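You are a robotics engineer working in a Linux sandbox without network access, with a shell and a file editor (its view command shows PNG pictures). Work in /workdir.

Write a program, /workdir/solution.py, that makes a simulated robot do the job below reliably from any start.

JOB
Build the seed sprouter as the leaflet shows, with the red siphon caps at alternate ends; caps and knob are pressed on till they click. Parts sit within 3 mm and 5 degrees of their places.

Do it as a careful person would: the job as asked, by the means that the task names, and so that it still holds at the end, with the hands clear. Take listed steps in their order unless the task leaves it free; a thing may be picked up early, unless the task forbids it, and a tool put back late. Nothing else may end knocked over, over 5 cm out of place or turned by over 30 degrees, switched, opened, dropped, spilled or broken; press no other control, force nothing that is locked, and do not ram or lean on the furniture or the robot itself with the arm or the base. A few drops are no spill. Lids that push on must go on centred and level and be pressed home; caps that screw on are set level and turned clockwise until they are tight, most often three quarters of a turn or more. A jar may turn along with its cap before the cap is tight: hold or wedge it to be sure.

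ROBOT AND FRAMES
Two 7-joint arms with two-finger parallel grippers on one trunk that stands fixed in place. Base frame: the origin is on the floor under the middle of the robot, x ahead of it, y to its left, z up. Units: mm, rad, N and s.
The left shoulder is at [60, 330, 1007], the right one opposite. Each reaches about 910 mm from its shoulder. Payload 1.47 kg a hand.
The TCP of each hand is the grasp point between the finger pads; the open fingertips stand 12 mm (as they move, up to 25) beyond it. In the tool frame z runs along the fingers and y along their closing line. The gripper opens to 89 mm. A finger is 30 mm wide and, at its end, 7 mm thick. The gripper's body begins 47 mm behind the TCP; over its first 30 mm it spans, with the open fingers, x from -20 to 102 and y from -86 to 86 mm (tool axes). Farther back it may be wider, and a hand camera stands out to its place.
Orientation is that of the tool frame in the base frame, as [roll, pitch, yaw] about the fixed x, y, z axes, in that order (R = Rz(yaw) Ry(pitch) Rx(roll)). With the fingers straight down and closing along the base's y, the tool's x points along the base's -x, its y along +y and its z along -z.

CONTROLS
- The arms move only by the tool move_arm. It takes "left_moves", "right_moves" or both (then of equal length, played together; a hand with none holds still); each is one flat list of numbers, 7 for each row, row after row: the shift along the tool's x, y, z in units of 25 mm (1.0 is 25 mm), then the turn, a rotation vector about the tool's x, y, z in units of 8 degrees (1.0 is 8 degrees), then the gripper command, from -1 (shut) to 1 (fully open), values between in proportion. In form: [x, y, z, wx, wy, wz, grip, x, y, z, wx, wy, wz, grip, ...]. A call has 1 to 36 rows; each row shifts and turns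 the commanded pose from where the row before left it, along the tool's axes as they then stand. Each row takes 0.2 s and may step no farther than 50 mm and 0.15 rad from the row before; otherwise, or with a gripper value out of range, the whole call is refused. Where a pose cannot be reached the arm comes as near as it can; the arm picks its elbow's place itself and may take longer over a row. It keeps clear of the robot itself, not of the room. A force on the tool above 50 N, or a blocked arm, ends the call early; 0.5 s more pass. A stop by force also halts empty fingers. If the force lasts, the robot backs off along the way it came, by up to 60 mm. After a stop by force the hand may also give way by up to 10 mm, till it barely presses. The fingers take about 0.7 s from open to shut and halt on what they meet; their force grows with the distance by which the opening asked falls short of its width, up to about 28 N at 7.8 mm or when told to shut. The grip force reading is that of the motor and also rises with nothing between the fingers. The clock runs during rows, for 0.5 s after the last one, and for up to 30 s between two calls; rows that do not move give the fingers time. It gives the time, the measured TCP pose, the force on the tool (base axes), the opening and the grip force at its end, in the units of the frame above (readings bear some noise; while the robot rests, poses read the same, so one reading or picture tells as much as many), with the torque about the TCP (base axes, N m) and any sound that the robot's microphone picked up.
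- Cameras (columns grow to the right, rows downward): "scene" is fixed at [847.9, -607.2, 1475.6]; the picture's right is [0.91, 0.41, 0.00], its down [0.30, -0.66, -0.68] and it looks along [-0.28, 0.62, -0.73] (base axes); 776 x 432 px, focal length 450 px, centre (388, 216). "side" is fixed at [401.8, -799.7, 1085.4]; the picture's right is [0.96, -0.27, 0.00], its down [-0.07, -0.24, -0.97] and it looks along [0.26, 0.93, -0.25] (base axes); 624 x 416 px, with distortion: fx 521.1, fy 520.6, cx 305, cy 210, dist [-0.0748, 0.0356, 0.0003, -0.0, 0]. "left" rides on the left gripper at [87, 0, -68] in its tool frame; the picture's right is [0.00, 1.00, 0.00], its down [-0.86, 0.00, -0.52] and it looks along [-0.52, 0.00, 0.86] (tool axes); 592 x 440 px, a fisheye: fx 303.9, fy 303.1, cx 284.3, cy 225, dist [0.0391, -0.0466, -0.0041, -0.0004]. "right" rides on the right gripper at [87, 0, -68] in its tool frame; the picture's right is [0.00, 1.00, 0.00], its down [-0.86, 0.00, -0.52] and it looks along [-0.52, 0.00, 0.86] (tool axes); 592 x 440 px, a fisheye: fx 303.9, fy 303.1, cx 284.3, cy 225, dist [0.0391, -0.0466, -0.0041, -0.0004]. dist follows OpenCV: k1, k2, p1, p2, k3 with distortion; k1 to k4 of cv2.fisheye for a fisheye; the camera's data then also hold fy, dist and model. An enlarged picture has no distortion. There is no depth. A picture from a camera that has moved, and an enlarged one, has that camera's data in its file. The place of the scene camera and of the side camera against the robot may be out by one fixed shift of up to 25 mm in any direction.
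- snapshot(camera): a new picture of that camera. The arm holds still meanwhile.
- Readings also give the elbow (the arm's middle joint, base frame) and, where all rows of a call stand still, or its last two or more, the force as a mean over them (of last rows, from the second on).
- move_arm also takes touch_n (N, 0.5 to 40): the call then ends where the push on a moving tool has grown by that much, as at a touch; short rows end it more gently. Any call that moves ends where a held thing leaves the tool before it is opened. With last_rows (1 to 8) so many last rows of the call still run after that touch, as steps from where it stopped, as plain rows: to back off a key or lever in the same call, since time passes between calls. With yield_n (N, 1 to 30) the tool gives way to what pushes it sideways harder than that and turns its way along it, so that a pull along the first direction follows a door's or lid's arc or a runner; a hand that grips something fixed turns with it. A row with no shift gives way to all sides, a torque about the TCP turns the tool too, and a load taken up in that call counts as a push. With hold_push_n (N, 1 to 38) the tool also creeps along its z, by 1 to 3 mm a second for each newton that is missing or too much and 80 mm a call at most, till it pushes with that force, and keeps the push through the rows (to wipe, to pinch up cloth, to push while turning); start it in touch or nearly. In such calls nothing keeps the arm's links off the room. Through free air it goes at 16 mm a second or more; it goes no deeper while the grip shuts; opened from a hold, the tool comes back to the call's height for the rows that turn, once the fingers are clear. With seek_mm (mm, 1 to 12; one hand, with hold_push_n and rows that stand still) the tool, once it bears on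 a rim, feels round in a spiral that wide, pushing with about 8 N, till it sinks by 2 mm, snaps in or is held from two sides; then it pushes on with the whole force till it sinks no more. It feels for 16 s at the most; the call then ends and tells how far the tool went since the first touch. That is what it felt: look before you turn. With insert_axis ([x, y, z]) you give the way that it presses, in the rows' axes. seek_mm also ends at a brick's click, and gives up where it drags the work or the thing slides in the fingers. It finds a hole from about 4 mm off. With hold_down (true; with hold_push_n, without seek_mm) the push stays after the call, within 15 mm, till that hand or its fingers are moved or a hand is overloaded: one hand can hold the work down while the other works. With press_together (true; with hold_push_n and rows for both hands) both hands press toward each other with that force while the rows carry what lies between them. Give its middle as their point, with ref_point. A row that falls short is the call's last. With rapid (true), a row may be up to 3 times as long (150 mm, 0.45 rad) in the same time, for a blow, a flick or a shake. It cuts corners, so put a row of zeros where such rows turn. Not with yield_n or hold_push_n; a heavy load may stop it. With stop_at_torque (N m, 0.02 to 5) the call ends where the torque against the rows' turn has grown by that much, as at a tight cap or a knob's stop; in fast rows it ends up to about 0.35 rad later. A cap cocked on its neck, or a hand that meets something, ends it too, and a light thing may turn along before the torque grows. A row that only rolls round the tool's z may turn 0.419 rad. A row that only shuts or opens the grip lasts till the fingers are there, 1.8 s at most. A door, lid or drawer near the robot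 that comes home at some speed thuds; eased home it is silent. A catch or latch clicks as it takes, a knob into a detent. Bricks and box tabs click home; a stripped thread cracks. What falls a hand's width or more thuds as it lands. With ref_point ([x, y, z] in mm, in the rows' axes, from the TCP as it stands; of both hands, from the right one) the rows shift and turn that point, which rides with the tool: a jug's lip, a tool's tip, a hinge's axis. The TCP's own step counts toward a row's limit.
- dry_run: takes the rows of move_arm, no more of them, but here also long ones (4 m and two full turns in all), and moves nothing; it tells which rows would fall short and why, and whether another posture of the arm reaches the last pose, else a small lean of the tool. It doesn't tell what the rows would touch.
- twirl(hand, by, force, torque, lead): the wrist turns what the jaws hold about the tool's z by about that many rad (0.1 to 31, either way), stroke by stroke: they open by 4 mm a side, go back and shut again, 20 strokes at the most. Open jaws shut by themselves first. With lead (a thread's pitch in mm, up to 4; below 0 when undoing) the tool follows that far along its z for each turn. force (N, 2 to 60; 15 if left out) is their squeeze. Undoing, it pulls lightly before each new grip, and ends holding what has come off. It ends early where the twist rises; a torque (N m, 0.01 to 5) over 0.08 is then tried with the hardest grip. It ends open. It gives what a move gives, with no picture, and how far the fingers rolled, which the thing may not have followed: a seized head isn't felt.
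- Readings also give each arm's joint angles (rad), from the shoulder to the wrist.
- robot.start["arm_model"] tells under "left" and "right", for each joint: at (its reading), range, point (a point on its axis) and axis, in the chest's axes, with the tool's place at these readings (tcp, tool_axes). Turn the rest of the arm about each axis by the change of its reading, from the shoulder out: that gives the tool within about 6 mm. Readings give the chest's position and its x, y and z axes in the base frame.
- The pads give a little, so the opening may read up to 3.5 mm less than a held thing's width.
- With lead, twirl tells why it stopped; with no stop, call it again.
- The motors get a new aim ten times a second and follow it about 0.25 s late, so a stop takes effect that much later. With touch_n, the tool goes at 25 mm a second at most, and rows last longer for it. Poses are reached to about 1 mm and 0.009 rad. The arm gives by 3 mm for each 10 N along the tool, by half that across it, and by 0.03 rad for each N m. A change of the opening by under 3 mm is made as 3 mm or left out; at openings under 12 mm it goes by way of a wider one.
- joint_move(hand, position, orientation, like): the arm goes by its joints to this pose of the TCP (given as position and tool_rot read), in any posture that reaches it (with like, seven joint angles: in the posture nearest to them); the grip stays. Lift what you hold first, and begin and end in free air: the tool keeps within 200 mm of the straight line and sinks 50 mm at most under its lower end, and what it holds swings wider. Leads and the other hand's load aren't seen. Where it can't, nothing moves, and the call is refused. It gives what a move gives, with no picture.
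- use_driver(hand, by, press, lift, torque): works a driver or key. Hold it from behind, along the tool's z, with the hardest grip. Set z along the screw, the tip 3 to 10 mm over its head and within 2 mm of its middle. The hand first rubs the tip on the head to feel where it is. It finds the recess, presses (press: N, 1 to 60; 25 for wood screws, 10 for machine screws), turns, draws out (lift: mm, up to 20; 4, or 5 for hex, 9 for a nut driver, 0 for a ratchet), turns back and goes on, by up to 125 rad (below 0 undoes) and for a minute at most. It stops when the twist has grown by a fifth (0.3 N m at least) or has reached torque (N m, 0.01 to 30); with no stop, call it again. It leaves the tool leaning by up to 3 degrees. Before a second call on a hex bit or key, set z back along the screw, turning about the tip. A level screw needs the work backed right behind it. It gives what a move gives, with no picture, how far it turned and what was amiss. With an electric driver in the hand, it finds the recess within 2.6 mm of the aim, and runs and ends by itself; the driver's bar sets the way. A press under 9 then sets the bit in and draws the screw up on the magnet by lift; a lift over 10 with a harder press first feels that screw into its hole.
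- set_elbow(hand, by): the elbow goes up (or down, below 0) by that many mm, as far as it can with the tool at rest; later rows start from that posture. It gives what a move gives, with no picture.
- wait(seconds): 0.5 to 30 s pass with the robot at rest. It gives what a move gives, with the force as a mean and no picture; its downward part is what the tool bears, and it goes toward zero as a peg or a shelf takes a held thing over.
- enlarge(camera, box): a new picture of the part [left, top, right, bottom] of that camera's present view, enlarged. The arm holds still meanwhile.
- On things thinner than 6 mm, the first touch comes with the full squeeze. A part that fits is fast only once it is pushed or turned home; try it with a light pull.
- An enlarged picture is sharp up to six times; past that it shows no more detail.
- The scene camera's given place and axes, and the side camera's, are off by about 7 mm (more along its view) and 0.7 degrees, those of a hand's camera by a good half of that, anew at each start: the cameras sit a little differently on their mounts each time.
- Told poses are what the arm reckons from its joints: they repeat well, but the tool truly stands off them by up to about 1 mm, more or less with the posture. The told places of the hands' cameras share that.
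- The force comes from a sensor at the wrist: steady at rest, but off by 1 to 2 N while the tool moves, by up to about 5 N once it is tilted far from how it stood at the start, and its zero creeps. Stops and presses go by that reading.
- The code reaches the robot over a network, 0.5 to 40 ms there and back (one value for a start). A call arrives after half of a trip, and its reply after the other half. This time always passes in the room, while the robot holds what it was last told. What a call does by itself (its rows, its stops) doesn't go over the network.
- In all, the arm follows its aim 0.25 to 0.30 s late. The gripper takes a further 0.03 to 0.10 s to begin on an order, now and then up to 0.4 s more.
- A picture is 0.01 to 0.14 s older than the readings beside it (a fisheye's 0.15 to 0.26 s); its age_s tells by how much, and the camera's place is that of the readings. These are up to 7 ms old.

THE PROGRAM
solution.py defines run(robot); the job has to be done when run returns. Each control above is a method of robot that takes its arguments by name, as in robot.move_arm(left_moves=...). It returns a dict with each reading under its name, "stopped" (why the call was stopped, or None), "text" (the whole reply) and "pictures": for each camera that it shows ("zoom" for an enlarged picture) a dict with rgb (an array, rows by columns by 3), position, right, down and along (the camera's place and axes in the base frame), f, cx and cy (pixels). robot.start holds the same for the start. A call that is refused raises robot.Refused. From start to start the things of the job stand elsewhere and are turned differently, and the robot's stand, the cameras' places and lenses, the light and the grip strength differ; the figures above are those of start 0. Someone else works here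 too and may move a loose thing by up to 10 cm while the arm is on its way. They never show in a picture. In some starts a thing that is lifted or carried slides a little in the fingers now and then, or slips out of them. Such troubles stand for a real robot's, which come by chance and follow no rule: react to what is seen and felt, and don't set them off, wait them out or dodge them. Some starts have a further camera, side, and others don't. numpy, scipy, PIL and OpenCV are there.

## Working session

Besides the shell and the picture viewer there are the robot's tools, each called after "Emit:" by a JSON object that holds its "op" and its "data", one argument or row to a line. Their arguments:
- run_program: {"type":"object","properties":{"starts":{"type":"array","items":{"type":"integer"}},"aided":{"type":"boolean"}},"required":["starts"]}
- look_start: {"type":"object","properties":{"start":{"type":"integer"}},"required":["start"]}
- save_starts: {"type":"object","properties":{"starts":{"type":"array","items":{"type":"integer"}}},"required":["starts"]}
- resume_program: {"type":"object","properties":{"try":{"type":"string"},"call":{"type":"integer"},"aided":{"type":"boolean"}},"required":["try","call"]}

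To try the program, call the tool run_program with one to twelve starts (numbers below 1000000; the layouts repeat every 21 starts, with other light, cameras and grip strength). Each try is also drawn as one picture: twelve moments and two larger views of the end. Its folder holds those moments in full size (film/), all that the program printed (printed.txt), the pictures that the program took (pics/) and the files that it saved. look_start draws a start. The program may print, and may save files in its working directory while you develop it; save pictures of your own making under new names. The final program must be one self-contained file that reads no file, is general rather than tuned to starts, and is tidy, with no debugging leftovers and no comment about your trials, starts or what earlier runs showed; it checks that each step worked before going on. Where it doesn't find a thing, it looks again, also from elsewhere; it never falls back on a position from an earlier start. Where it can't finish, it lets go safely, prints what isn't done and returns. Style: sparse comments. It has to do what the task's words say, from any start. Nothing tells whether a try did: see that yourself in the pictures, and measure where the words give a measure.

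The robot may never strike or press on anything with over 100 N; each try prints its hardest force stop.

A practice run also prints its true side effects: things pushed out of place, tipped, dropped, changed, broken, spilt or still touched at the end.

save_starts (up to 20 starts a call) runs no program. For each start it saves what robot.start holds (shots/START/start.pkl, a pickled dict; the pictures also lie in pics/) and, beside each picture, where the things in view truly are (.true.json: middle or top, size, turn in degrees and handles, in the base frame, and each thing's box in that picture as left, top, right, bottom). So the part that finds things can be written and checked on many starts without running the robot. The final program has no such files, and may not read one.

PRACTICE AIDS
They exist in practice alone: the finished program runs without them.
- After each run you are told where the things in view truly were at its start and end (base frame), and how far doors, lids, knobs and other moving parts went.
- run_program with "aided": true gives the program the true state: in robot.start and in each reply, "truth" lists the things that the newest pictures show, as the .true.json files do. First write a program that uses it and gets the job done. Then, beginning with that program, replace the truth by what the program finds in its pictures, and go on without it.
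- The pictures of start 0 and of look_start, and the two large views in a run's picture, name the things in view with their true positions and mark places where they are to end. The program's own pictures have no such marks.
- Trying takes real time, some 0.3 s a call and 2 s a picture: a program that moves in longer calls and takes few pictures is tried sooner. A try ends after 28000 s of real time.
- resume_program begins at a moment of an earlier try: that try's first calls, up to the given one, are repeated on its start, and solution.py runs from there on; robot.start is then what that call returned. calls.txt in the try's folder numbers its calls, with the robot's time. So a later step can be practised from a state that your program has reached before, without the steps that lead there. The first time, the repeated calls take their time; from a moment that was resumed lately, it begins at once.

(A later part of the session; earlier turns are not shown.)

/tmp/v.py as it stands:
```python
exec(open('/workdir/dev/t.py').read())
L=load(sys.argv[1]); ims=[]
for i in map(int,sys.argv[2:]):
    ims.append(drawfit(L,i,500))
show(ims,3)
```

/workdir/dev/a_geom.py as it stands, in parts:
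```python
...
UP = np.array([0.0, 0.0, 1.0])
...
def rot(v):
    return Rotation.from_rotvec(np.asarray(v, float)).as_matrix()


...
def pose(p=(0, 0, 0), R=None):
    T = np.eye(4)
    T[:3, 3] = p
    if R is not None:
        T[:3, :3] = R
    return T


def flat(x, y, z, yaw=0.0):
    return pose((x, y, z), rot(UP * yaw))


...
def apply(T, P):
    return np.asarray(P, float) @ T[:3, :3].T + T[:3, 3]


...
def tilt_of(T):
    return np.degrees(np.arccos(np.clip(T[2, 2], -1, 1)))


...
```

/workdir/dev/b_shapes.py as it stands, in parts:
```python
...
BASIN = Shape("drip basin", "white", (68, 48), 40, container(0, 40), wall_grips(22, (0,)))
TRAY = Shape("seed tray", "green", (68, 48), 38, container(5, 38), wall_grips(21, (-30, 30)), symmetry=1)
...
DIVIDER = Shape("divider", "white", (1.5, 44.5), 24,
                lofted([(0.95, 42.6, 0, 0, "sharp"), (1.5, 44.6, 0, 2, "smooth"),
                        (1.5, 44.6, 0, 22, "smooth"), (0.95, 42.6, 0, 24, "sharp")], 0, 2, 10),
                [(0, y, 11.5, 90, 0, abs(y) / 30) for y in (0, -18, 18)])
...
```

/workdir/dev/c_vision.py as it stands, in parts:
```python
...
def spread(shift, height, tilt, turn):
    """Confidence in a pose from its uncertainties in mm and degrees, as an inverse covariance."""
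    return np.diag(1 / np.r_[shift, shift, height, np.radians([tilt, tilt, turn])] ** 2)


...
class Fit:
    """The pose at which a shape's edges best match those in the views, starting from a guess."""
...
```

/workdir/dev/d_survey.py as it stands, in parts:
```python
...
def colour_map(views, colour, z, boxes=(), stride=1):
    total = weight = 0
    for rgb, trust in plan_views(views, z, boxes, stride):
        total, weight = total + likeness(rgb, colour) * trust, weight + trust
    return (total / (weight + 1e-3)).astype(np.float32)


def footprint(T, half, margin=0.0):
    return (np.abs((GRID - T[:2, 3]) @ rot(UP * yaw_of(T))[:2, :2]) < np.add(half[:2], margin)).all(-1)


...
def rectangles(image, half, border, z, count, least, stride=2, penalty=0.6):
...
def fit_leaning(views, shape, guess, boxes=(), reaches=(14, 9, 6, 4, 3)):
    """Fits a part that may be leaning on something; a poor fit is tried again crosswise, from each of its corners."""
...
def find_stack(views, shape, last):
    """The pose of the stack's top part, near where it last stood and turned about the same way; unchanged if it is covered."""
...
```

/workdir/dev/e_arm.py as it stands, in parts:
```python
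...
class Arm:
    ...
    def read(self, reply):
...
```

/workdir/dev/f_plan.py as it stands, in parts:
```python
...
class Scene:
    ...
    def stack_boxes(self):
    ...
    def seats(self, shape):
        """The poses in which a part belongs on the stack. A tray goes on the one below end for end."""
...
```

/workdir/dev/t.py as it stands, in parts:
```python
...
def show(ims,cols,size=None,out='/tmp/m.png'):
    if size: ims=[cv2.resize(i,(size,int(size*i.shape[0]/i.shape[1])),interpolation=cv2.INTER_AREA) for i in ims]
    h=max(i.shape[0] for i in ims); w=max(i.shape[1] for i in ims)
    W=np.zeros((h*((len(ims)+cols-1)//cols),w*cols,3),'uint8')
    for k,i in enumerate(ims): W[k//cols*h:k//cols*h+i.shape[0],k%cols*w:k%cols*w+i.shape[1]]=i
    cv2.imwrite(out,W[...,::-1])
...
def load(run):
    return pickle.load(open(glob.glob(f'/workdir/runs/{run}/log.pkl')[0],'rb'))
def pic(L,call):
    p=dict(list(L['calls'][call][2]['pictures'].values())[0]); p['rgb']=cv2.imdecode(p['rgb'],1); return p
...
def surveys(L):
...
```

```bash
cd /workdir; cat > /tmp/q.py <<'E'
exec(open('/workdir/dev/t.py').read())
L=load('058_start219')
for k in range(270,308):
    c=L['calls'][k]
    for t in c[2].get('truth',[]):
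        if t['name'] in('divider','seed tray') and t['centre'][2]>790: print(k+1,c[0],{a:b for a,b in t.items() if a not in('box','size','handles')})
E
python3 /tmp/q.py | cut -c1-260; python3 /tmp/v.py 058_start219 41 43 44 46 47 48
```

```text
271 enlarge {'name': 'seed tray', 'centre': [578.0, 100.0, 810.0], 'yaw': 90.0, 'tilt': 0, 'foot_top_z': [791.0, 829.0]}
272 move_arm {'name': 'divider', 'centre': [621.0, 16.0, 891.0], 'yaw': -78.0, 'tilt': 46, 'foot_top_z': [877.0, 904.0]}
272 move_arm {'name': 'seed tray', 'centre': [578.0, 100.0, 810.0], 'yaw': 90.0, 'tilt': 0, 'foot_top_z': [791.0, 829.0]}
273 move_arm {'name': 'divider', 'centre': [621.0, 16.0, 890.0], 'yaw': -78.0, 'tilt': 46, 'foot_top_z': [877.0, 904.0]}
273 move_arm {'name': 'seed tray', 'centre': [578.0, 100.0, 810.0], 'yaw': 90.0, 'tilt': 0, 'foot_top_z': [791.0, 829.0]}
274 enlarge {'name': 'divider', 'centre': [621.0, 16.0, 890.0], 'yaw': -78.0, 'tilt': 46, 'foot_top_z': [877.0, 904.0]}
274 enlarge {'name': 'seed tray', 'centre': [578.0, 100.0, 810.0], 'yaw': 90.0, 'tilt': 0, 'foot_top_z': [791.0, 829.0]}
275 enlarge {'name': 'divider', 'centre': [621.0, 16.0, 890.0], 'yaw': -78.0, 'tilt': 46, 'foot_top_z': [877.0, 904.0]}
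275 enlarge {'name': 'seed tray', 'centre': [578.0, 100.0, 810.0], 'yaw': 90.0, 'tilt': 0, 'foot_top_z': [791.0, 829.0]}
276 move_arm {'name': 'divider', 'centre': [621.0, 16.0, 890.0], 'yaw': -78.0, 'tilt': 46, 'foot_top_z': [877.0, 904.0]}
276 move_arm {'name': 'seed tray', 'centre': [578.0, 100.0, 810.0], 'yaw': 90.0, 'tilt': 0, 'foot_top_z': [791.0, 829.0]}
277 move_arm {'name': 'divider', 'centre': [621.0, 16.0, 890.0], 'yaw': -78.0, 'tilt': 46, 'foot_top_z': [877.0, 904.0]}
277 move_arm {'name': 'seed tray', 'centre': [578.0, 100.0, 810.0], 'yaw': 90.0, 'tilt': 0, 'foot_top_z': [791.0, 829.0]}
278 move_arm {'name': 'divider', 'centre': [621.0, 16.0, 890.0], 'yaw': -78.0, 'tilt': 46, 'foot_top_z': [877.0, 904.0]}
278 move_arm {'name': 'seed tray', 'centre': [578.0, 100.0, 810.0], 'yaw': 90.0, 'tilt': 0, 'foot_top_z': [791.0, 829.0]}
279 move_arm {'name': 'divider', 'centre': [621.0, 16.0, 890.0], 'yaw': -78.0, 'tilt': 46, 'foot_top_z': [877.0, 904.0]}
279 move_arm {'name': 'seed tray', 'centre': [578.0, 100.0, 810.0], 'yaw': 90.0, 'tilt': 0, 'foot_top_z': [791.0, 829.0]}
280 move_arm {'name': 'divider', 'centre': [621.0, 16.0, 890.0], 'yaw': -77.0, 'tilt': 46, 'foot_top_z': [877.0, 904.0]}
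280 move_arm {'name': 'seed tray', 'centre': [578.0, 100.0, 810.0], 'yaw': 90.0, 'tilt': 0, 'foot_top_z': [791.0, 829.0]}
281 move_arm {'name': 'divider', 'centre': [621.0, 16.0, 890.0], 'yaw': -77.0, 'tilt': 46, 'foot_top_z': [876.0, 904.0]}
281 move_arm {'name': 'seed tray', 'centre': [578.0, 100.0, 810.0], 'yaw': 90.0, 'tilt': 0, 'foot_top_z': [791.0, 829.0]}
282 move_arm {'name': 'divider', 'centre': [621.0, 16.0, 890.0], 'yaw': -77.0, 'tilt': 46, 'foot_top_z': [876.0, 904.0]}
282 move_arm {'name': 'seed tray', 'centre': [578.0, 100.0, 810.0], 'yaw': 90.0, 'tilt': 0, 'foot_top_z': [791.0, 829.0]}
283 enlarge {'name': 'divider', 'centre': [621.0, 16.0, 890.0], 'yaw': -77.0, 'tilt': 46, 'foot_top_z': [876.0, 904.0]}
283 enlarge {'name': 'seed tray', 'centre': [578.0, 100.0, 810.0], 'yaw': 90.0, 'tilt': 0, 'foot_top_z': [791.0, 829.0]}
284 move_arm {'name': 'divider', 'centre': [621.0, 16.0, 890.0], 'yaw': -77.0, 'tilt': 46, 'foot_top_z': [876.0, 904.0]}
284 move_arm {'name': 'seed tray', 'centre': [578.0, 100.0, 810.0], 'yaw': 90.0, 'tilt': 0, 'foot_top_z': [791.0, 829.0]}
285 joint_move {'name': 'divider', 'centre': [621.0, 16.0, 890.0], 'yaw': -77.0, 'tilt': 46, 'foot_top_z': [876.0, 904.0]}
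285 joint_move {'name': 'seed tray', 'centre': [578.0, 100.0, 810.0], 'yaw': 90.0, 'tilt': 0, 'foot_top_z': [791.0, 829.0]}
286 move_arm {'name': 'divider', 'centre': [578.0, 102.0, 856.0], 'yaw': -90.0, 'tilt': 3, 'foot_top_z': [842.0, 870.0]}
286 move_arm {'name': 'seed tray', 'centre': [578.0, 100.0, 810.0], 'yaw': 90.0, 'tilt': 0, 'foot_top_z': [791.0, 829.0]}
287 enlarge {'name': 'divider', 'centre': [578.0, 102.0, 856.0], 'yaw': -90.0, 'tilt': 3, 'foot_top_z': [842.0, 870.0]}
287 enlarge {'name': 'seed tray', 'centre': [578.0, 100.0, 810.0], 'yaw': 90.0, 'tilt': 0, 'foot_top_z': [791.0, 829.0]}
288 enlarge {'name': 'divider', 'centre': [578.0, 102.0, 856.0], 'yaw': -90.0, 'tilt': 3, 'foot_top_z': [842.0, 870.0]}
288 enlarge {'name': 'seed tray', 'centre': [578.0, 100.0, 810.0], 'yaw': 90.0, 'tilt': 0, 'foot_top_z': [791.0, 829.0]}
289 move_arm {'name': 'divider', 'centre': [577.0, 101.0, 856.0], 'yaw': -90.0, 'tilt': 4, 'foot_top_z': [841.0, 871.0]}
289 move_arm {'name': 'seed tray', 'centre': [578.0, 100.0, 810.0], 'yaw': 90.0, 'tilt': 0, 'foot_top_z': [791.0, 829.0]}
290 move_arm {'name': 'divider', 'centre': [577.0, 100.0, 856.0], 'yaw': -90.0, 'tilt': 4, 'foot_top_z': [841.0, 871.0]}
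290 move_arm {'name': 'seed tray', 'centre': [578.0, 100.0, 810.0], 'yaw': 90.0, 'tilt': 0, 'foot_top_z': [791.0, 829.0]}
291 move_arm {'name': 'divider', 'centre': [578.0, 99.0, 842.0], 'yaw': -90.0, 'tilt': 4, 'foot_top_z': [827.0, 857.0]}
291 move_arm {'name': 'seed tray', 'centre': [578.0, 100.0, 810.0], 'yaw': 90.0, 'tilt': 0, 'foot_top_z': [791.0, 829.0]}
292 move_arm {'name': 'divider', 'centre': [578.0, 100.0, 812.0], 'yaw': -90.0, 'tilt': 3, 'foot_top_z': [797.0, 826.0]}
292 move_arm {'name': 'seed tray', 'centre': [578.0, 100.0, 810.0], 'yaw': 90.0, 'tilt': 0, 'foot_top_z': [791.0, 829.0]}
293 move_arm {'name': 'divider', 'centre': [577.0, 100.0, 856.0], 'yaw': -90.0, 'tilt': 4, 'foot_top_z': [841.0, 870.0]}
293 move_arm {'name': 'seed tray', 'centre': [577.0, 100.0, 810.0], 'yaw': 90.0, 'tilt': 0, 'foot_top_z': [791.0, 829.0]}
294 move_arm {'name': 'divider', 'centre': [577.0, 101.0, 855.0], 'yaw': -90.0, 'tilt': 4, 'foot_top_z': [841.0, 870.0]}
294 move_arm {'name': 'seed tray', 'centre': [577.0, 100.0, 810.0], 'yaw': 90.0, 'tilt': 0, 'foot_top_z': [791.0, 829.0]}
295 enlarge {'name': 'divider', 'centre': [577.0, 101.0, 855.0], 'yaw': -90.0, 'tilt': 4, 'foot_top_z': [841.0, 870.0]}
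295 enlarge {'name': 'seed tray', 'centre': [577.0, 100.0, 810.0], 'yaw': 90.0, 'tilt': 0, 'foot_top_z': [791.0, 829.0]}
296 enlarge {'name': 'divider', 'centre': [577.0, 101.0, 855.0], 'yaw': -90.0, 'tilt': 4, 'foot_top_z': [841.0, 870.0]}
296 enlarge {'name': 'seed tray', 'centre': [577.0, 100.0, 810.0], 'yaw': 90.0, 'tilt': 0, 'foot_top_z': [791.0, 829.0]}
297 move_arm {'name': 'divider', 'centre': [576.0, 101.0, 858.0], 'yaw': -90.0, 'tilt': 6, 'foot_top_z': [841.0, 874.0]}
297 move_arm {'name': 'seed tray', 'centre': [577.0, 100.0, 810.0], 'yaw': 90.0, 'tilt': 0, 'foot_top_z': [791.0, 829.0]}
298 move_arm {'name': 'divider', 'centre': [576.0, 100.0, 858.0], 'yaw': -90.0, 'tilt': 6, 'foot_top_z': [841.0, 874.0]}
298 move_arm {'name': 'seed tray', 'centre': [577.0, 100.0, 810.0], 'yaw': 90.0, 'tilt': 0, 'foot_top_z': [791.0, 829.0]}
299 move_arm {'name': 'divider', 'centre': [576.0, 100.0, 844.0], 'yaw': -90.0, 'tilt': 6, 'foot_top_z': [827.0, 860.0]}
299 move_arm {'name': 'seed tray', 'centre': [577.0, 100.0, 810.0], 'yaw': 90.0, 'tilt': 0, 'foot_top_z': [791.0, 829.0]}
300 move_arm {'name': 'divider', 'centre': [577.0, 101.0, 844.0], 'yaw': -90.0, 'tilt': 6, 'foot_top_z': [827.0, 861.0]}
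300 move_arm {'name': 'seed tray', 'centre': [577.0, 100.0, 810.0], 'yaw': 90.0, 'tilt': 0, 'foot_top_z': [791.0, 829.0]}
301 move_arm {'name': 'divider', 'centre': [577.0, 99.0, 844.0], 'yaw': -90.0, 'tilt': 6, 'foot_top_z': [827.0, 860.0]}
301 move_arm {'name': 'seed tray', 'centre': [577.0, 100.0, 810.0], 'yaw': 90.0, 'tilt': 0, 'foot_top_z': [791.0, 829.0]}
302 move_arm {'name': 'divider', 'centre': [576.0, 100.0, 845.0], 'yaw': -90.0, 'tilt': 6, 'foot_top_z': [828.0, 861.0]}
302 move_arm {'name': 'seed tray', 'centre': [577.0, 100.0, 810.0], 'yaw': 90.0, 'tilt': 0, 'foot_top_z': [791.0, 829.0]}
303 move_arm {'name': 'divider', 'centre': [576.0, 100.0, 817.0], 'yaw': -90.0, 'tilt': 6, 'foot_top_z': [801.0, 834.0]}
303 move_arm {'name': 'seed tray', 'centre': [576.0, 100.0, 810.0], 'yaw': 90.0, 'tilt': 0, 'foot_top_z': [791.0, 829.0]}
304 move_arm {'name': 'divider', 'centre': [576.0, 100.0, 858.0], 'yaw': -90.0, 'tilt': 6, 'foot_top_z': [842.0, 875.0]}
304 move_arm {'name': 'seed tray', 'centre': [576.0, 100.0, 851.0], 'yaw': 90.0, 'tilt': 1, 'foot_top_z': [831.0, 871.0]}
305 move_arm {'name': 'divider', 'centre': [576.0, 101.0, 858.0], 'yaw': -90.0, 'tilt': 6, 'foot_top_z': [842.0, 875.0]}
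305 move_arm {'name': 'seed tray', 'centre': [576.0, 101.0, 851.0], 'yaw': 90.0, 'tilt': 1, 'foot_top_z': [831.0, 871.0]}
306 enlarge {'name': 'divider', 'centre': [576.0, 101.0, 858.0], 'yaw': -90.0, 'tilt': 6, 'foot_top_z': [842.0, 875.0]}
306 enlarge {'name': 'seed tray', 'centre': [576.0, 101.0, 851.0], 'yaw': 90.0, 'tilt': 1, 'foot_top_z': [831.0, 871.0]}
307 move_arm {'name': 'divider', 'centre': [576.0, 101.0, 899.0], 'yaw': -90.0, 'tilt': 6, 'foot_top_z': [882.0, 915.0]}
307 move_arm {'name': 'seed tray', 'centre': [576.0, 101.0, 891.0], 'yaw': 90.0, 'tilt': 1, 'foot_top_z': [871.0, 911.0]}
308 move_arm {'name': 'divider', 'centre': [697.0, 131.0, 792.0], 'yaw': -180.0, 'tilt': 6, 'foot_top_z': [776.0, 809.0]}
```

View /tmp/m.png

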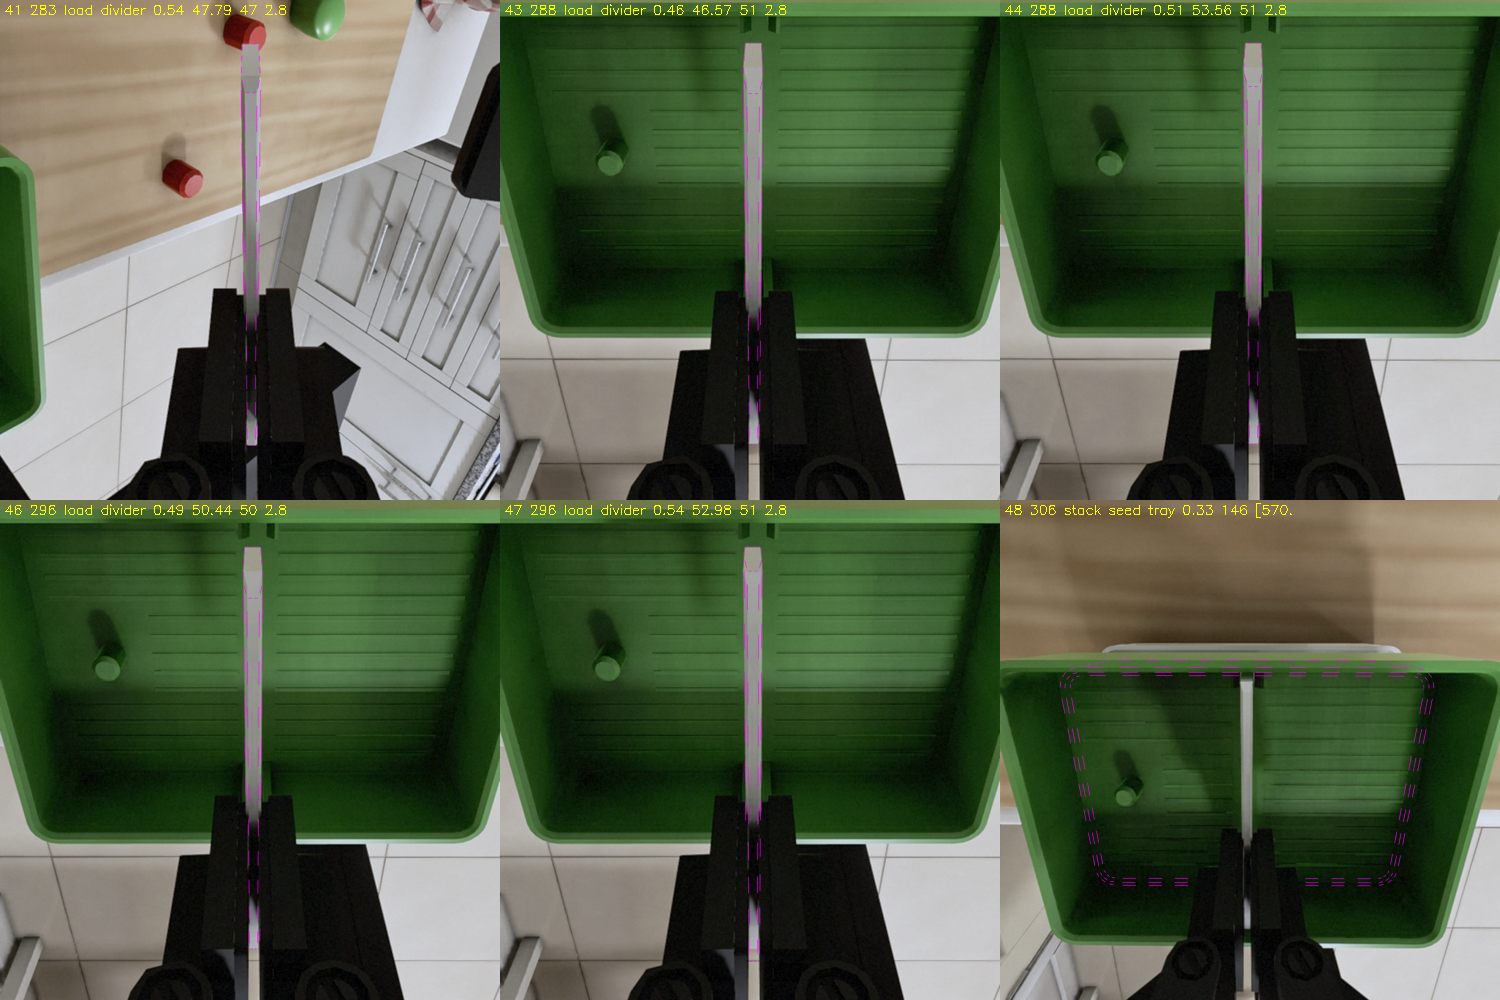

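```bash
cd /workdir; grep -h "touch divider" runs/0[3-5]*/notes.txt | awk '{gsub(/\]/,"",$6); print int($6+100.5)-100}' | sort -n | uniq -c | tr '\n' ';'; echo; grep "touch divider" runs/0[3-5]*/notes.txt | awk '{z=$6; gsub(/\]/,"",z); if (z+0>=2) print}' | cut -c1-110 | head -60
```

```text
      1 -4;      1 -3;    101 -2;     90 -1;     11 0;      3 1;      4 2;      1 3;      1 4;      1 6;      1 7;      1 15;      4 30;      1 31;
runs/032_start166/notes.txt:149 touch divider [0.5 0.5 2.8] [0.1 0.3 1.2]
runs/056_start210/notes.txt:204 touch divider [-0.2 -0.1 15.1] [0.2 0.2 0.6]
runs/058_start219/notes.txt:292 touch divider [0.1 -0.3 3.6] [-1.0 0.2 0.7]
runs/058_start219/notes.txt:303 touch divider [0.2 -0.1 7.4] [-0.2 0.3 -0.1]
runs/058_start221/notes.txt:275 touch divider [0.5 0.6 30.1] [-0.2 -0.3 1.4]
runs/058_start221/notes.txt:283 touch divider [0.1 0.3 30.1] [-0.6 0.0 1.3]
runs/058_start221/notes.txt:291 touch divider [0.3 0.2 30.7] [-0.3 -0.1 1.4]
runs/058_start221/notes.txt:302 touch divider [0.6 -0.5 30.0] [-0.5 0.0 1.5]
runs/058_start221/notes.txt:310 touch divider [0.0 0.3 30.2] [-0.3 0.1 1.3]
runs/058_start221/notes.txt:320 touch divider [-0.1 -0.6 5.5] [0.0 0.0 1.7]
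runs/058_start223/notes.txt:226 touch divider [0.4 -0.2 2.0] [0.0 0.1 1.0]
```

```bash
cd /workdir; cat > /tmp/q.py <<'E'
exec(open('/workdir/dev/t.py').read())
L=load('058_start221')
last=None
for k in range(175,345):
    c=L['calls'][k]
    cur=[(t['centre'],t['yaw'],t['tilt']) for t in c[2].get('truth',[]) if t['name'] in('divider',) and 815<t['centre'][2]<875]
    if cur and cur!=last: print(k+1,c[0],cur); last=cur
ims=[]
for k in (184,186,188,190,199,201,203,205):
    if L['calls'][k][0]=='snapshot': pass
ks=[k for k in range(181,206) if L['calls'][k][0]=='snapshot']
print(ks)
ims=[pic(L,k)['rgb'] for k in ks[:6]]
show(ims,3)
E
python3 /tmp/q.py | cut -c1-200 | head -30
```

```text
179 move_arm [([583.0, -102.0, 857.0], -88.0, 23)]
275 move_arm [([579.0, -97.0, 872.0], -90.0, 0), ([584.0, -102.0, 857.0], -88.0, 23)]
276 move_arm [([584.0, -102.0, 857.0], -88.0, 23)]
283 move_arm [([579.0, -97.0, 872.0], -90.0, 1), ([584.0, -102.0, 857.0], -88.0, 23)]
284 move_arm [([584.0, -102.0, 857.0], -88.0, 23)]
291 move_arm [([581.0, -97.0, 873.0], -90.0, 1), ([585.0, -102.0, 857.0], -89.0, 23)]
292 move_arm [([585.0, -102.0, 857.0], -88.0, 23)]
297 move_arm [([584.0, -103.0, 857.0], -87.0, 23)]
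301 move_arm [([584.0, -103.0, 857.0], -88.0, 23)]
302 move_arm [([579.0, -98.0, 872.0], -90.0, 0), ([585.0, -103.0, 857.0], -88.0, 23)]
303 move_arm [([585.0, -103.0, 857.0], -88.0, 23)]
310 move_arm [([580.0, -98.0, 872.0], -90.0, 1), ([585.0, -103.0, 857.0], -89.0, 23)]
311 move_arm [([585.0, -103.0, 857.0], -89.0, 23)]
320 move_arm [([580.0, -96.0, 848.0], -90.0, 1), ([582.0, -112.0, 845.0], -3.0, 90)]
321 move_arm [([582.0, -112.0, 845.0], -3.0, 90)]
323 move_arm [([579.0, -96.0, 858.0], -90.0, 1), ([581.0, -112.0, 845.0], -3.0, 90)]
324 move_arm [([579.0, -96.0, 848.0], -90.0, 1), ([581.0, -112.0, 845.0], -3.0, 90)]
325 move_arm [([580.0, -99.0, 842.0], -90.0, 0), ([582.0, -115.0, 845.0], -3.0, 90)]
[183, 186, 188, 190, 192, 194, 196, 198, 200, 202, 205]
```

View /tmp/m.png

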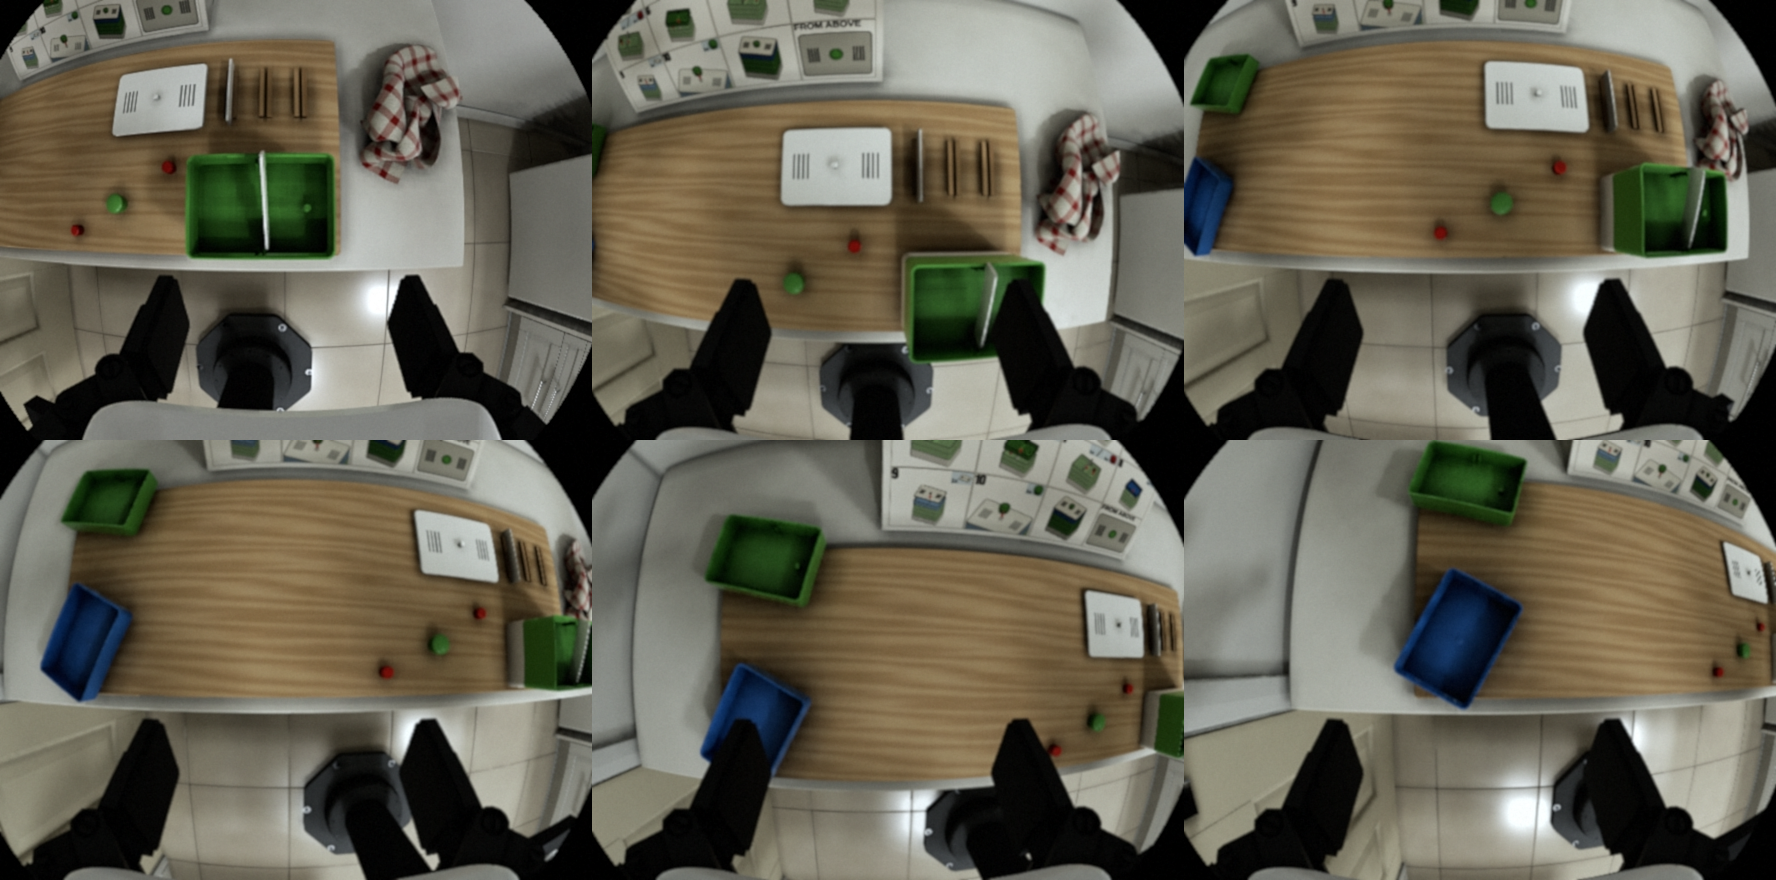

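```bash
cd /workdir; cat > /tmp/q.py <<'E'
exec(open('/workdir/dev/t.py').read())
L=load('058_start221')
arms,S=surveys(L)
sc=Scene(); sc.stack=[BASIN,TRAY,TRAY]; sc.top=flat(578,-98,824,np.pi/2); sc.board=flat(673,0,740)
for call,V,truth in S[1:6]:
    sc.top=find_stack(V,TRAY,sc.top)
    boxes=sc.stack_boxes()[1:]
    z=sc.seats(DIVIDER)[0][2,3]
    free=footprint(sc.top,BASIN.half,-4)
    print(call,len(V),[(t['centre'],t['yaw'],t['tilt']) for t in truth if t['name']=='divider' and t['centre'][2]>820])
    for dz in (24,36):
      G=rectangles(colour_map(V,"white",z+dz,boxes)*free,(2.5,44),14,z,1,0.15,1,0.8)
      for T in G:
        f=fit_leaning(V,DIVIDER,T,boxes); print('  leaning',dz,T[:3,3],round(f.score,2),f.count,apply(f.pose,DIVIDER.middle),tilt_of(f.pose))
        for a in (0,22,-22):
            st=T@pose(DIVIDER.middle+UP*abs(a)*0.68,rot((np.radians(a),0,0)))@pose(-DIVIDER.middle)
            f=Fit(V,DIVIDER,st,spread(6,4,4,5),(8,6,4,3),boxes); print('   ',a,round(f.score,2),round(f.merit,1),f.count,apply(f.pose,DIVIDER.middle),round(tilt_of(f.pose)))
E
python3 /tmp/q.py | cut -c1-200
```

```text
206 11 [([583.0, -102.0, 857.0], -88.0, 23)]
  leaning 24 [ 578.  -102.   831.4] 0.39 301 [ 582.27 -102.15  861.69] 22.258188450373027
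    0 0.25 125.7 308 [ 583.46 -100.81  854.23] 11
    22 0.17 90.6 304 [ 573.88 -101.48  859.99] 19
    -22 0.39 226.0 308 [ 582.67 -101.11  856.95] 23
  leaning 36 [ 578.  -102.   831.4] 0.39 301 [ 582.27 -102.15  861.69] 22.258188450373027
    0 0.25 125.7 308 [ 583.46 -100.81  854.23] 11
    22 0.17 90.6 304 [ 573.88 -101.48  859.99] 19
    -22 0.39 226.0 308 [ 582.67 -101.11  856.95] 23
253 11 [([583.0, -102.0, 857.0], -88.0, 23)]
  leaning 24 [ 576.  -102.   831.4] 0.41 299 [ 582.94 -102.04  861.74] 22.938522965229694
    0 0.28 137.8 313 [ 585.77 -100.89  855.51] 11
    22 0.17 86.8 294 [ 573.76 -102.1   864.92] 19
    -22 0.39 225.7 307 [ 581.95 -101.15  856.89] 23
  leaning 36 [ 580.  -102.   831.4] 0.4 299 [ 582.96 -102.06  861.78] 22.95175493187094
    0 0.23 121.2 318 [ 587.19 -100.72  853.95] 8
    22 0.17 90.4 274 [ 584.75 -100.97  857.53] 19
    -22 0.39 227.6 307 [ 581.97 -101.16  856.91] 23
351 11 [([580.0, -99.0, 842.0], -90.0, 0), ([582.0, -115.0, 845.0], -3.0, 90)]
  leaning 24 [ 578.  -102.   831.4] 0.29 293 [ 575.12 -101.01  852.86] 18.0334940591956
    0 0.35 160.0 258 [575.95 -98.4  843.06] 9
    22 0.25 136.4 310 [574.65 -99.65 858.7 ] 18
    -22 0.3 156.8 285 [ 577.77 -103.54  858.1 ] 19
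  leaning 36 [ 580.  -104.   831.4] 0.3 311 [ 575.69 -103.97  863.64] 10.19843108946527
    0 0.3 128.8 248 [581.48 -98.57 843.47] 7
    22 0.27 130.6 308 [ 576.42 -102.86  864.16] 4
    -22 0.3 158.5 288 [ 577.77 -103.52  858.07] 19
393 11 [([579.0, -103.0, 842.0], -93.0, 1), ([582.0, -117.0, 845.0], -2.0, 90)]
  leaning 24 [ 580.  -106.   831.4] 0.26 312 [ 585.94 -106.5   854.97] 12.762959518735276
    0 0.24 119.5 286 [ 585.37 -102.94  844.1 ] 3
    22 0.25 125.7 313 [ 576.08 -105.18  864.25] 7
    -22 0.27 139.6 281 [ 577.99 -105.81  857.42] 19
  leaning 36 [ 580.  -108.   831.4] 0.28 289 [ 592.42 -106.89  866.11] 17.157604951154664
    0 0.24 115.3 281 [ 585.28 -102.9   843.74] 4
    22 0.24 121.7 317 [ 575.95 -105.01  864.82] 7
    -22 0.26 140.7 303 [ 578.71 -105.94  854.4 ] 20
436 11 [([580.0, -104.0, 842.0], -93.0, 1), ([583.0, -118.0, 845.0], -3.0, 90)]
  leaning 24 [ 580.  -106.   831.4] 0.26 303 [ 580.69 -105.64  853.34] 16.909081303114082
    0 0.26 132.3 294 [ 585.77 -103.48  843.36] 6
    22 0.28 128.4 299 [ 576.74 -104.91  866.2 ] 2
    -22 0.28 145.7 276 [ 578.73 -106.7   857.55] 20
  leaning 36 [ 580.  -108.   831.4] 0.25 302 [ 580.64 -105.67  853.34] 16.725849566181644
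    0 0.26 132.0 294 [ 585.54 -103.51  843.47] 6
    22 0.28 128.8 298 [ 576.67 -104.89  866.09] 2
    -22 0.28 144.1 276 [ 578.73 -106.7   857.54] 20
```

```bash
cd /workdir; grep -n -E "TROUBLE|DROP|survey|find_stack|fallen" runs/058_start222/notes.txt | cut -c1-200 | tail -22 | head -10; cat > /tmp/q.py <<'E'
exec(open('/workdir/dev/t.py').read())
L=load('058_start222')
arms,S=surveys(L)
call,V,truth=S[-1]
print(call,len(V),[(t['name'],t['centre'],t['yaw'],t['tilt']) for t in truth if t['name'] in('sprouter lid','water tank','lid knob')])
show([(255*(v.rgb/255).clip(0,1)**.7).astype('uint8') for v in V[:9]],3)
E
python3 /tmp/q.py | cut -c1-300
```

```text
668:608 find_stack 0.60 [575.3 3.6 889.6]
669:608 fallen ((0.13 [500.5 -54.8 936.4]))
670:608 survey [671.0 22.6 739.9] ((knob [625.0 -351.0 757.0] 0.79))
671:608 TROUBLE no lid is in sight
680:623 find_stack 0.59 [575.6 3.4 889.7]
681:623 fallen ((0.13 [513.4 -68.7 923.7]))
688:633 find_stack 0.61 [575.5 3.4 889.8]
689:633 fallen ((0.12 [519.7 -68.8 933.8]))
690:633 survey [671.0 22.6 739.9] ((knob [625.0 -351.0 758.0] 0.79))
691:633 TROUBLE no lid is in sight
681 11 [('water tank', [576.0, 4.0, 909.0], 89.0, 0), ('sprouter lid', [691.0, -33.0, 765.0], -91.0, 180), ('lid knob', [627.0, -350.0, 767.0], 16.0, 0)]
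```

View /tmp/m.png

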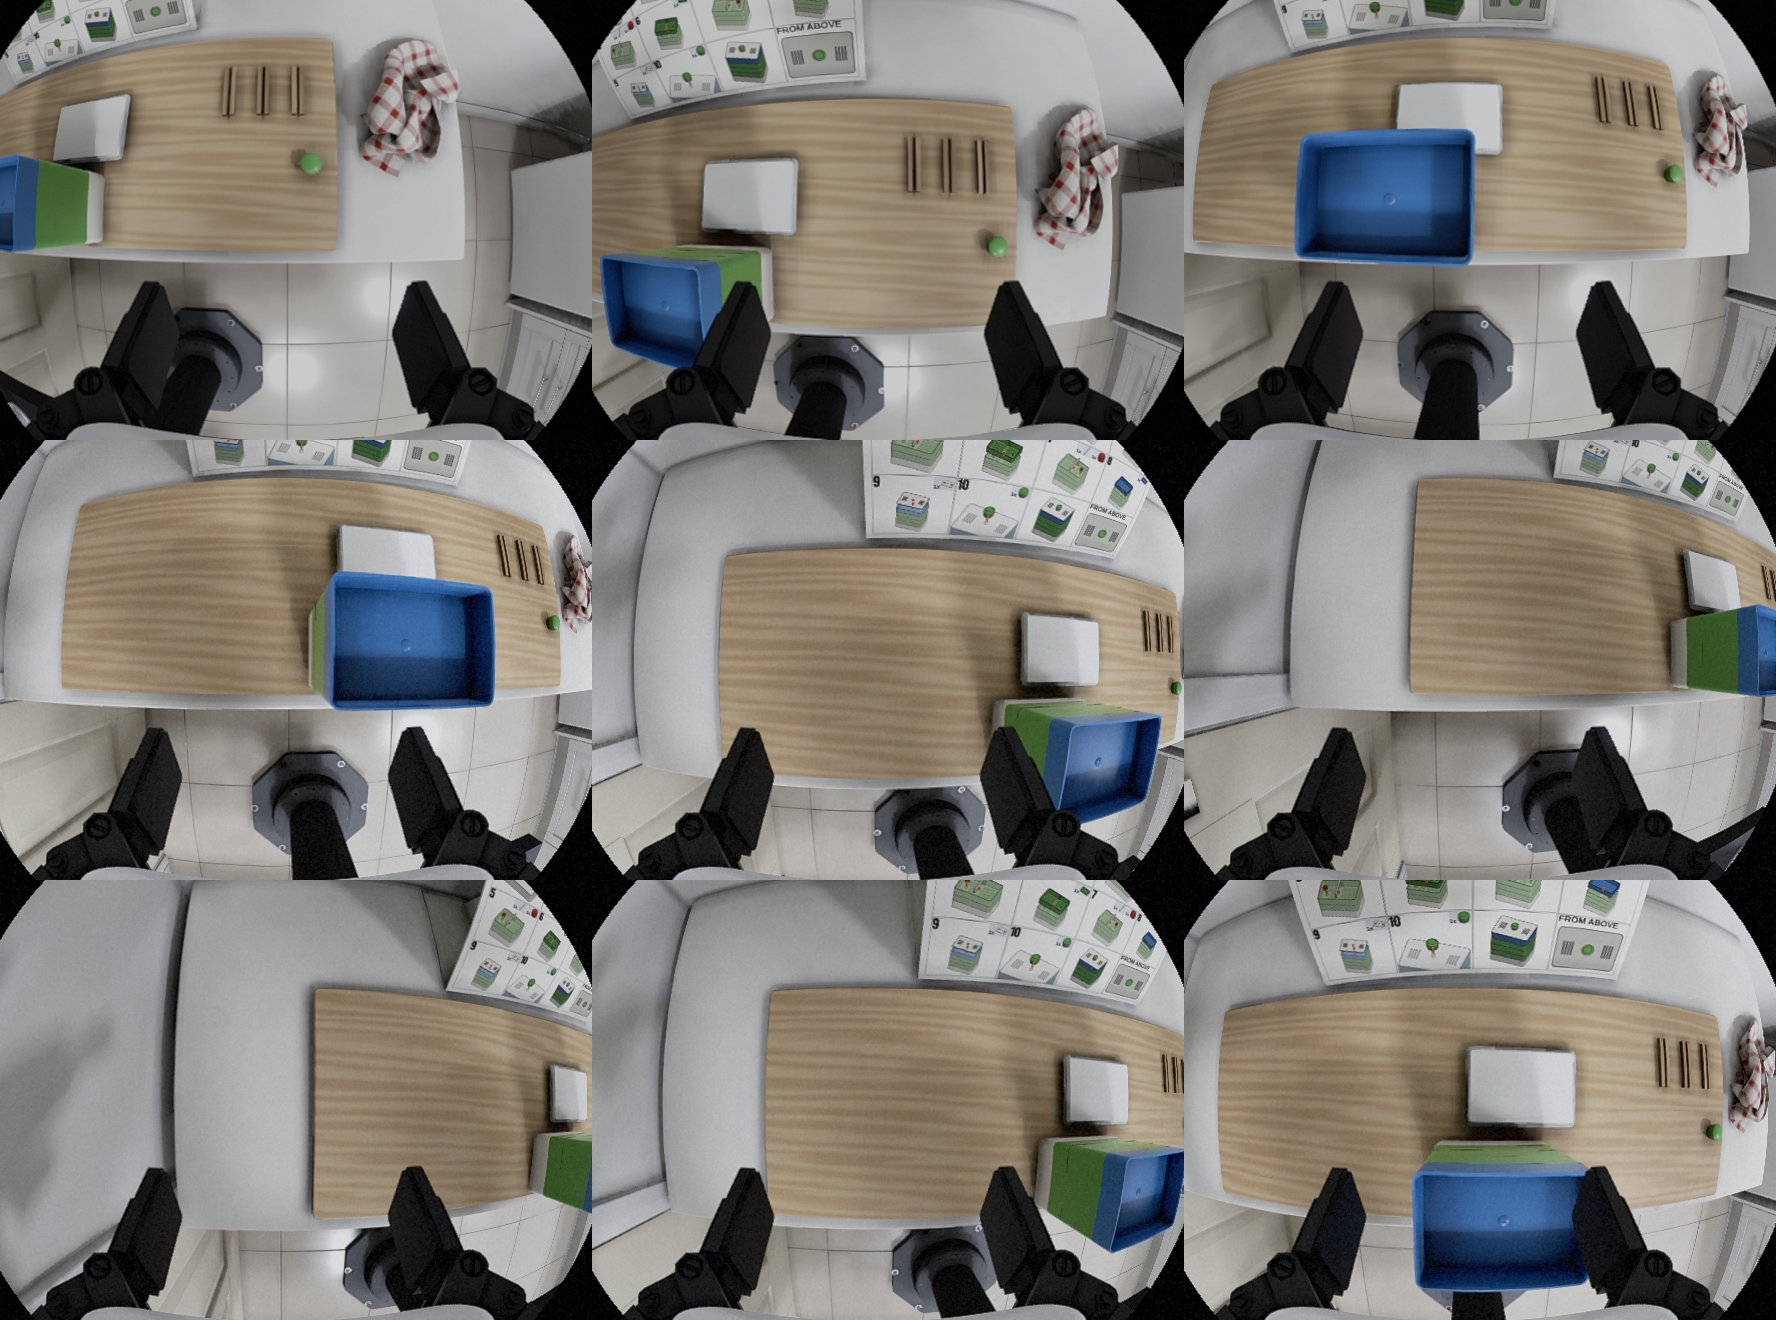

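```bash
cd /workdir; cat dev/slips.py | head -20; ls runs | cut -c1-3 | uniq -c | tr '\n' ' '; python3 - <<'E'
import glob,re,collections
C=collections.Counter(); n=0
for f in sorted(glob.glob('/workdir/runs/*/notes.txt')):
    t=open(f).read()
    if 'DROP' in t or ' fingers right' not in t[:3000] and ' fingers left' not in t[:3000]: continue
    if t.count(' take ')<10: continue
    n+=1
    last=None
    for l in t.splitlines():
        w=l.split()
        if len(w)>2 and w[1]=='take': last=' '.join(x for x in w[2:4] if x not in('left','right'))
        if 'held thing left' in l or 'slipped out' in l: C[last]+=1; 
        if last=='lid' and ('held thing left' in l or 'slipped out' in l): print(f,l[:100])
print(n,C)
E
```

```text
import glob,re,sys,pickle,numpy as np
tot=0
for g in sys.argv[1:]:
  for d in sorted(glob.glob('/workdir/runs/'+g)):
    try: N=open(d+'/notes.txt').read().split('\n')
    except: continue
    C=pickle.load(open(d+'/log.pkl','rb'))['calls']
    out=[];k=0;name=None;t0=0;slid=[]
    for l in N:
        m=re.match(r'(\d+) take ([a-z ]+) (left|right)',l)
        if m: name,h=m[2],m[3]
        m=re.match(r'(\d+) gripped',l)
        if m: k+=1; c0=int(m[1])-1; t0=C[c0][2]['t']
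        if 'SLID' in l: slid.append(k)
        if 'left the tool' in l:
            c=int(l.split()[0])-1; r=C[c][2]
            out.append('#%d %s %.1fs z%.0f d%.0f'%(k,name,r['t']-t0,r[h+'_position'][2],np.linalg.norm(np.subtract(r[h+'_position'],C[c0][2][h+'_position']))))
    s=int(d.split('start')[-1])
    print(d.split('/')[-1],'L%d'%(s%21),'grips',k,'slid',slid,out)
      1 002       1 003       1 004       1 005       3 006       2 007       6 008      12 009       3 013       2 014       1 015       1 016       1 017       1 018       6 019      10 020       1 021       1 022      12 023       6 024       1 025       1 026      12 027      12 028      12 029      12 030       2 031      12 032       1 033       1 034       1 035       1 036       1 037       1 038       1 039       1 040      12 041       1 042       8 043       1 044       1 045       1 046       1 047       1 048      12 049       1 050       1 051       1 052       1 053       1 054      12 055      12 056       1 057      12 058 /workdir/runs/008_start1/notes.txt 294 move right [488.0 109.0 1029.8] [-2.2 -0.2 -0.9 0.2 -0.1 -0.8] [-0.7 0.5 1.2] 0.00 stopped in ro
/workdir/runs/009_start16/notes.txt 330 move left [501.8 93.2 990.4] [-0.5 -0.7 0.6 0.1 0.1 -0.1] [0.4 0.9 0.5] 0.00 stopped in row 10 (
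/workdir/runs/019_start16/notes.txt 419 move left [740.2 44.1 832.1] [-1.0 0.5 -0.6 -0.2 0.1 -0.3] [0.8 0.7 0.1] 0.00 stopped in row 7 (
/workdir/runs/020_start1/notes.txt 345 move right [592.5 39.2 968.6] [0.8 -2.0 0.5 0.6 0.0 -0.3] [-0.3 -0.6 0.3] 0.00 stopped in row 5 
/workdir/runs/024_start115/notes.txt 370 move right [578.4 9.5 986.9] [-0.4 -1.6 -0.5 0.1 0.5 -0.3] [-0.3 0.1 -0.3] 0.00 stopped in row 5
/workdir/runs/027_start120/notes.txt 357 move left [603.0 165.0 805.5] [0.6 -0.1 -1.5 0.1 -0.1 -0.4] [-0.3 0.0 -0.6] 0.00 stopped in row 
/workdir/runs/027_start127/notes.txt 327 move right [589.9 51.7 987.6] [-4.6 -2.9 3.0 0.0 0.1 -0.9] [-0.4 -1.0 -0.1] 0.00 stopped in row 
/workdir/runs/028_start130/notes.txt 352 move left [622.7 293.0 806.9] [-1.7 2.8 -0.6 -0.1 0.2 0.3] [-0.1 0.4 -0.4] 0.00 stopped in row 5
/workdir/runs/029_start149/notes.txt 318 move left [619.9 261.3 808.1] [-0.1 1.1 1.6 -0.1 0.3 -0.2] [0.1 -0.3 0.1] 0.00 stopped in row 19
/workdir/runs/032_start161/notes.txt 360 move left [589.5 -128.8 807.7] [0.2 -2.2 1.2 -0.2 -0.3 -0.0] [-1.1 -0.1 -0.2] 0.00 stopped in ro
/workdir/runs/041_start170/notes.txt 340 move left [579.1 69.3 987.2] [-1.0 1.5 -0.3 -0.1 -0.1 0.5] [0.0 -0.4 -0.2] 0.00 stopped in row 5
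126 Counter({'divider': 25, 'seed tray': 18, 'lid': 11, 'siphon cap': 11, 'drip basin': 4, 'water tank': 4, 'knob': 1})
```

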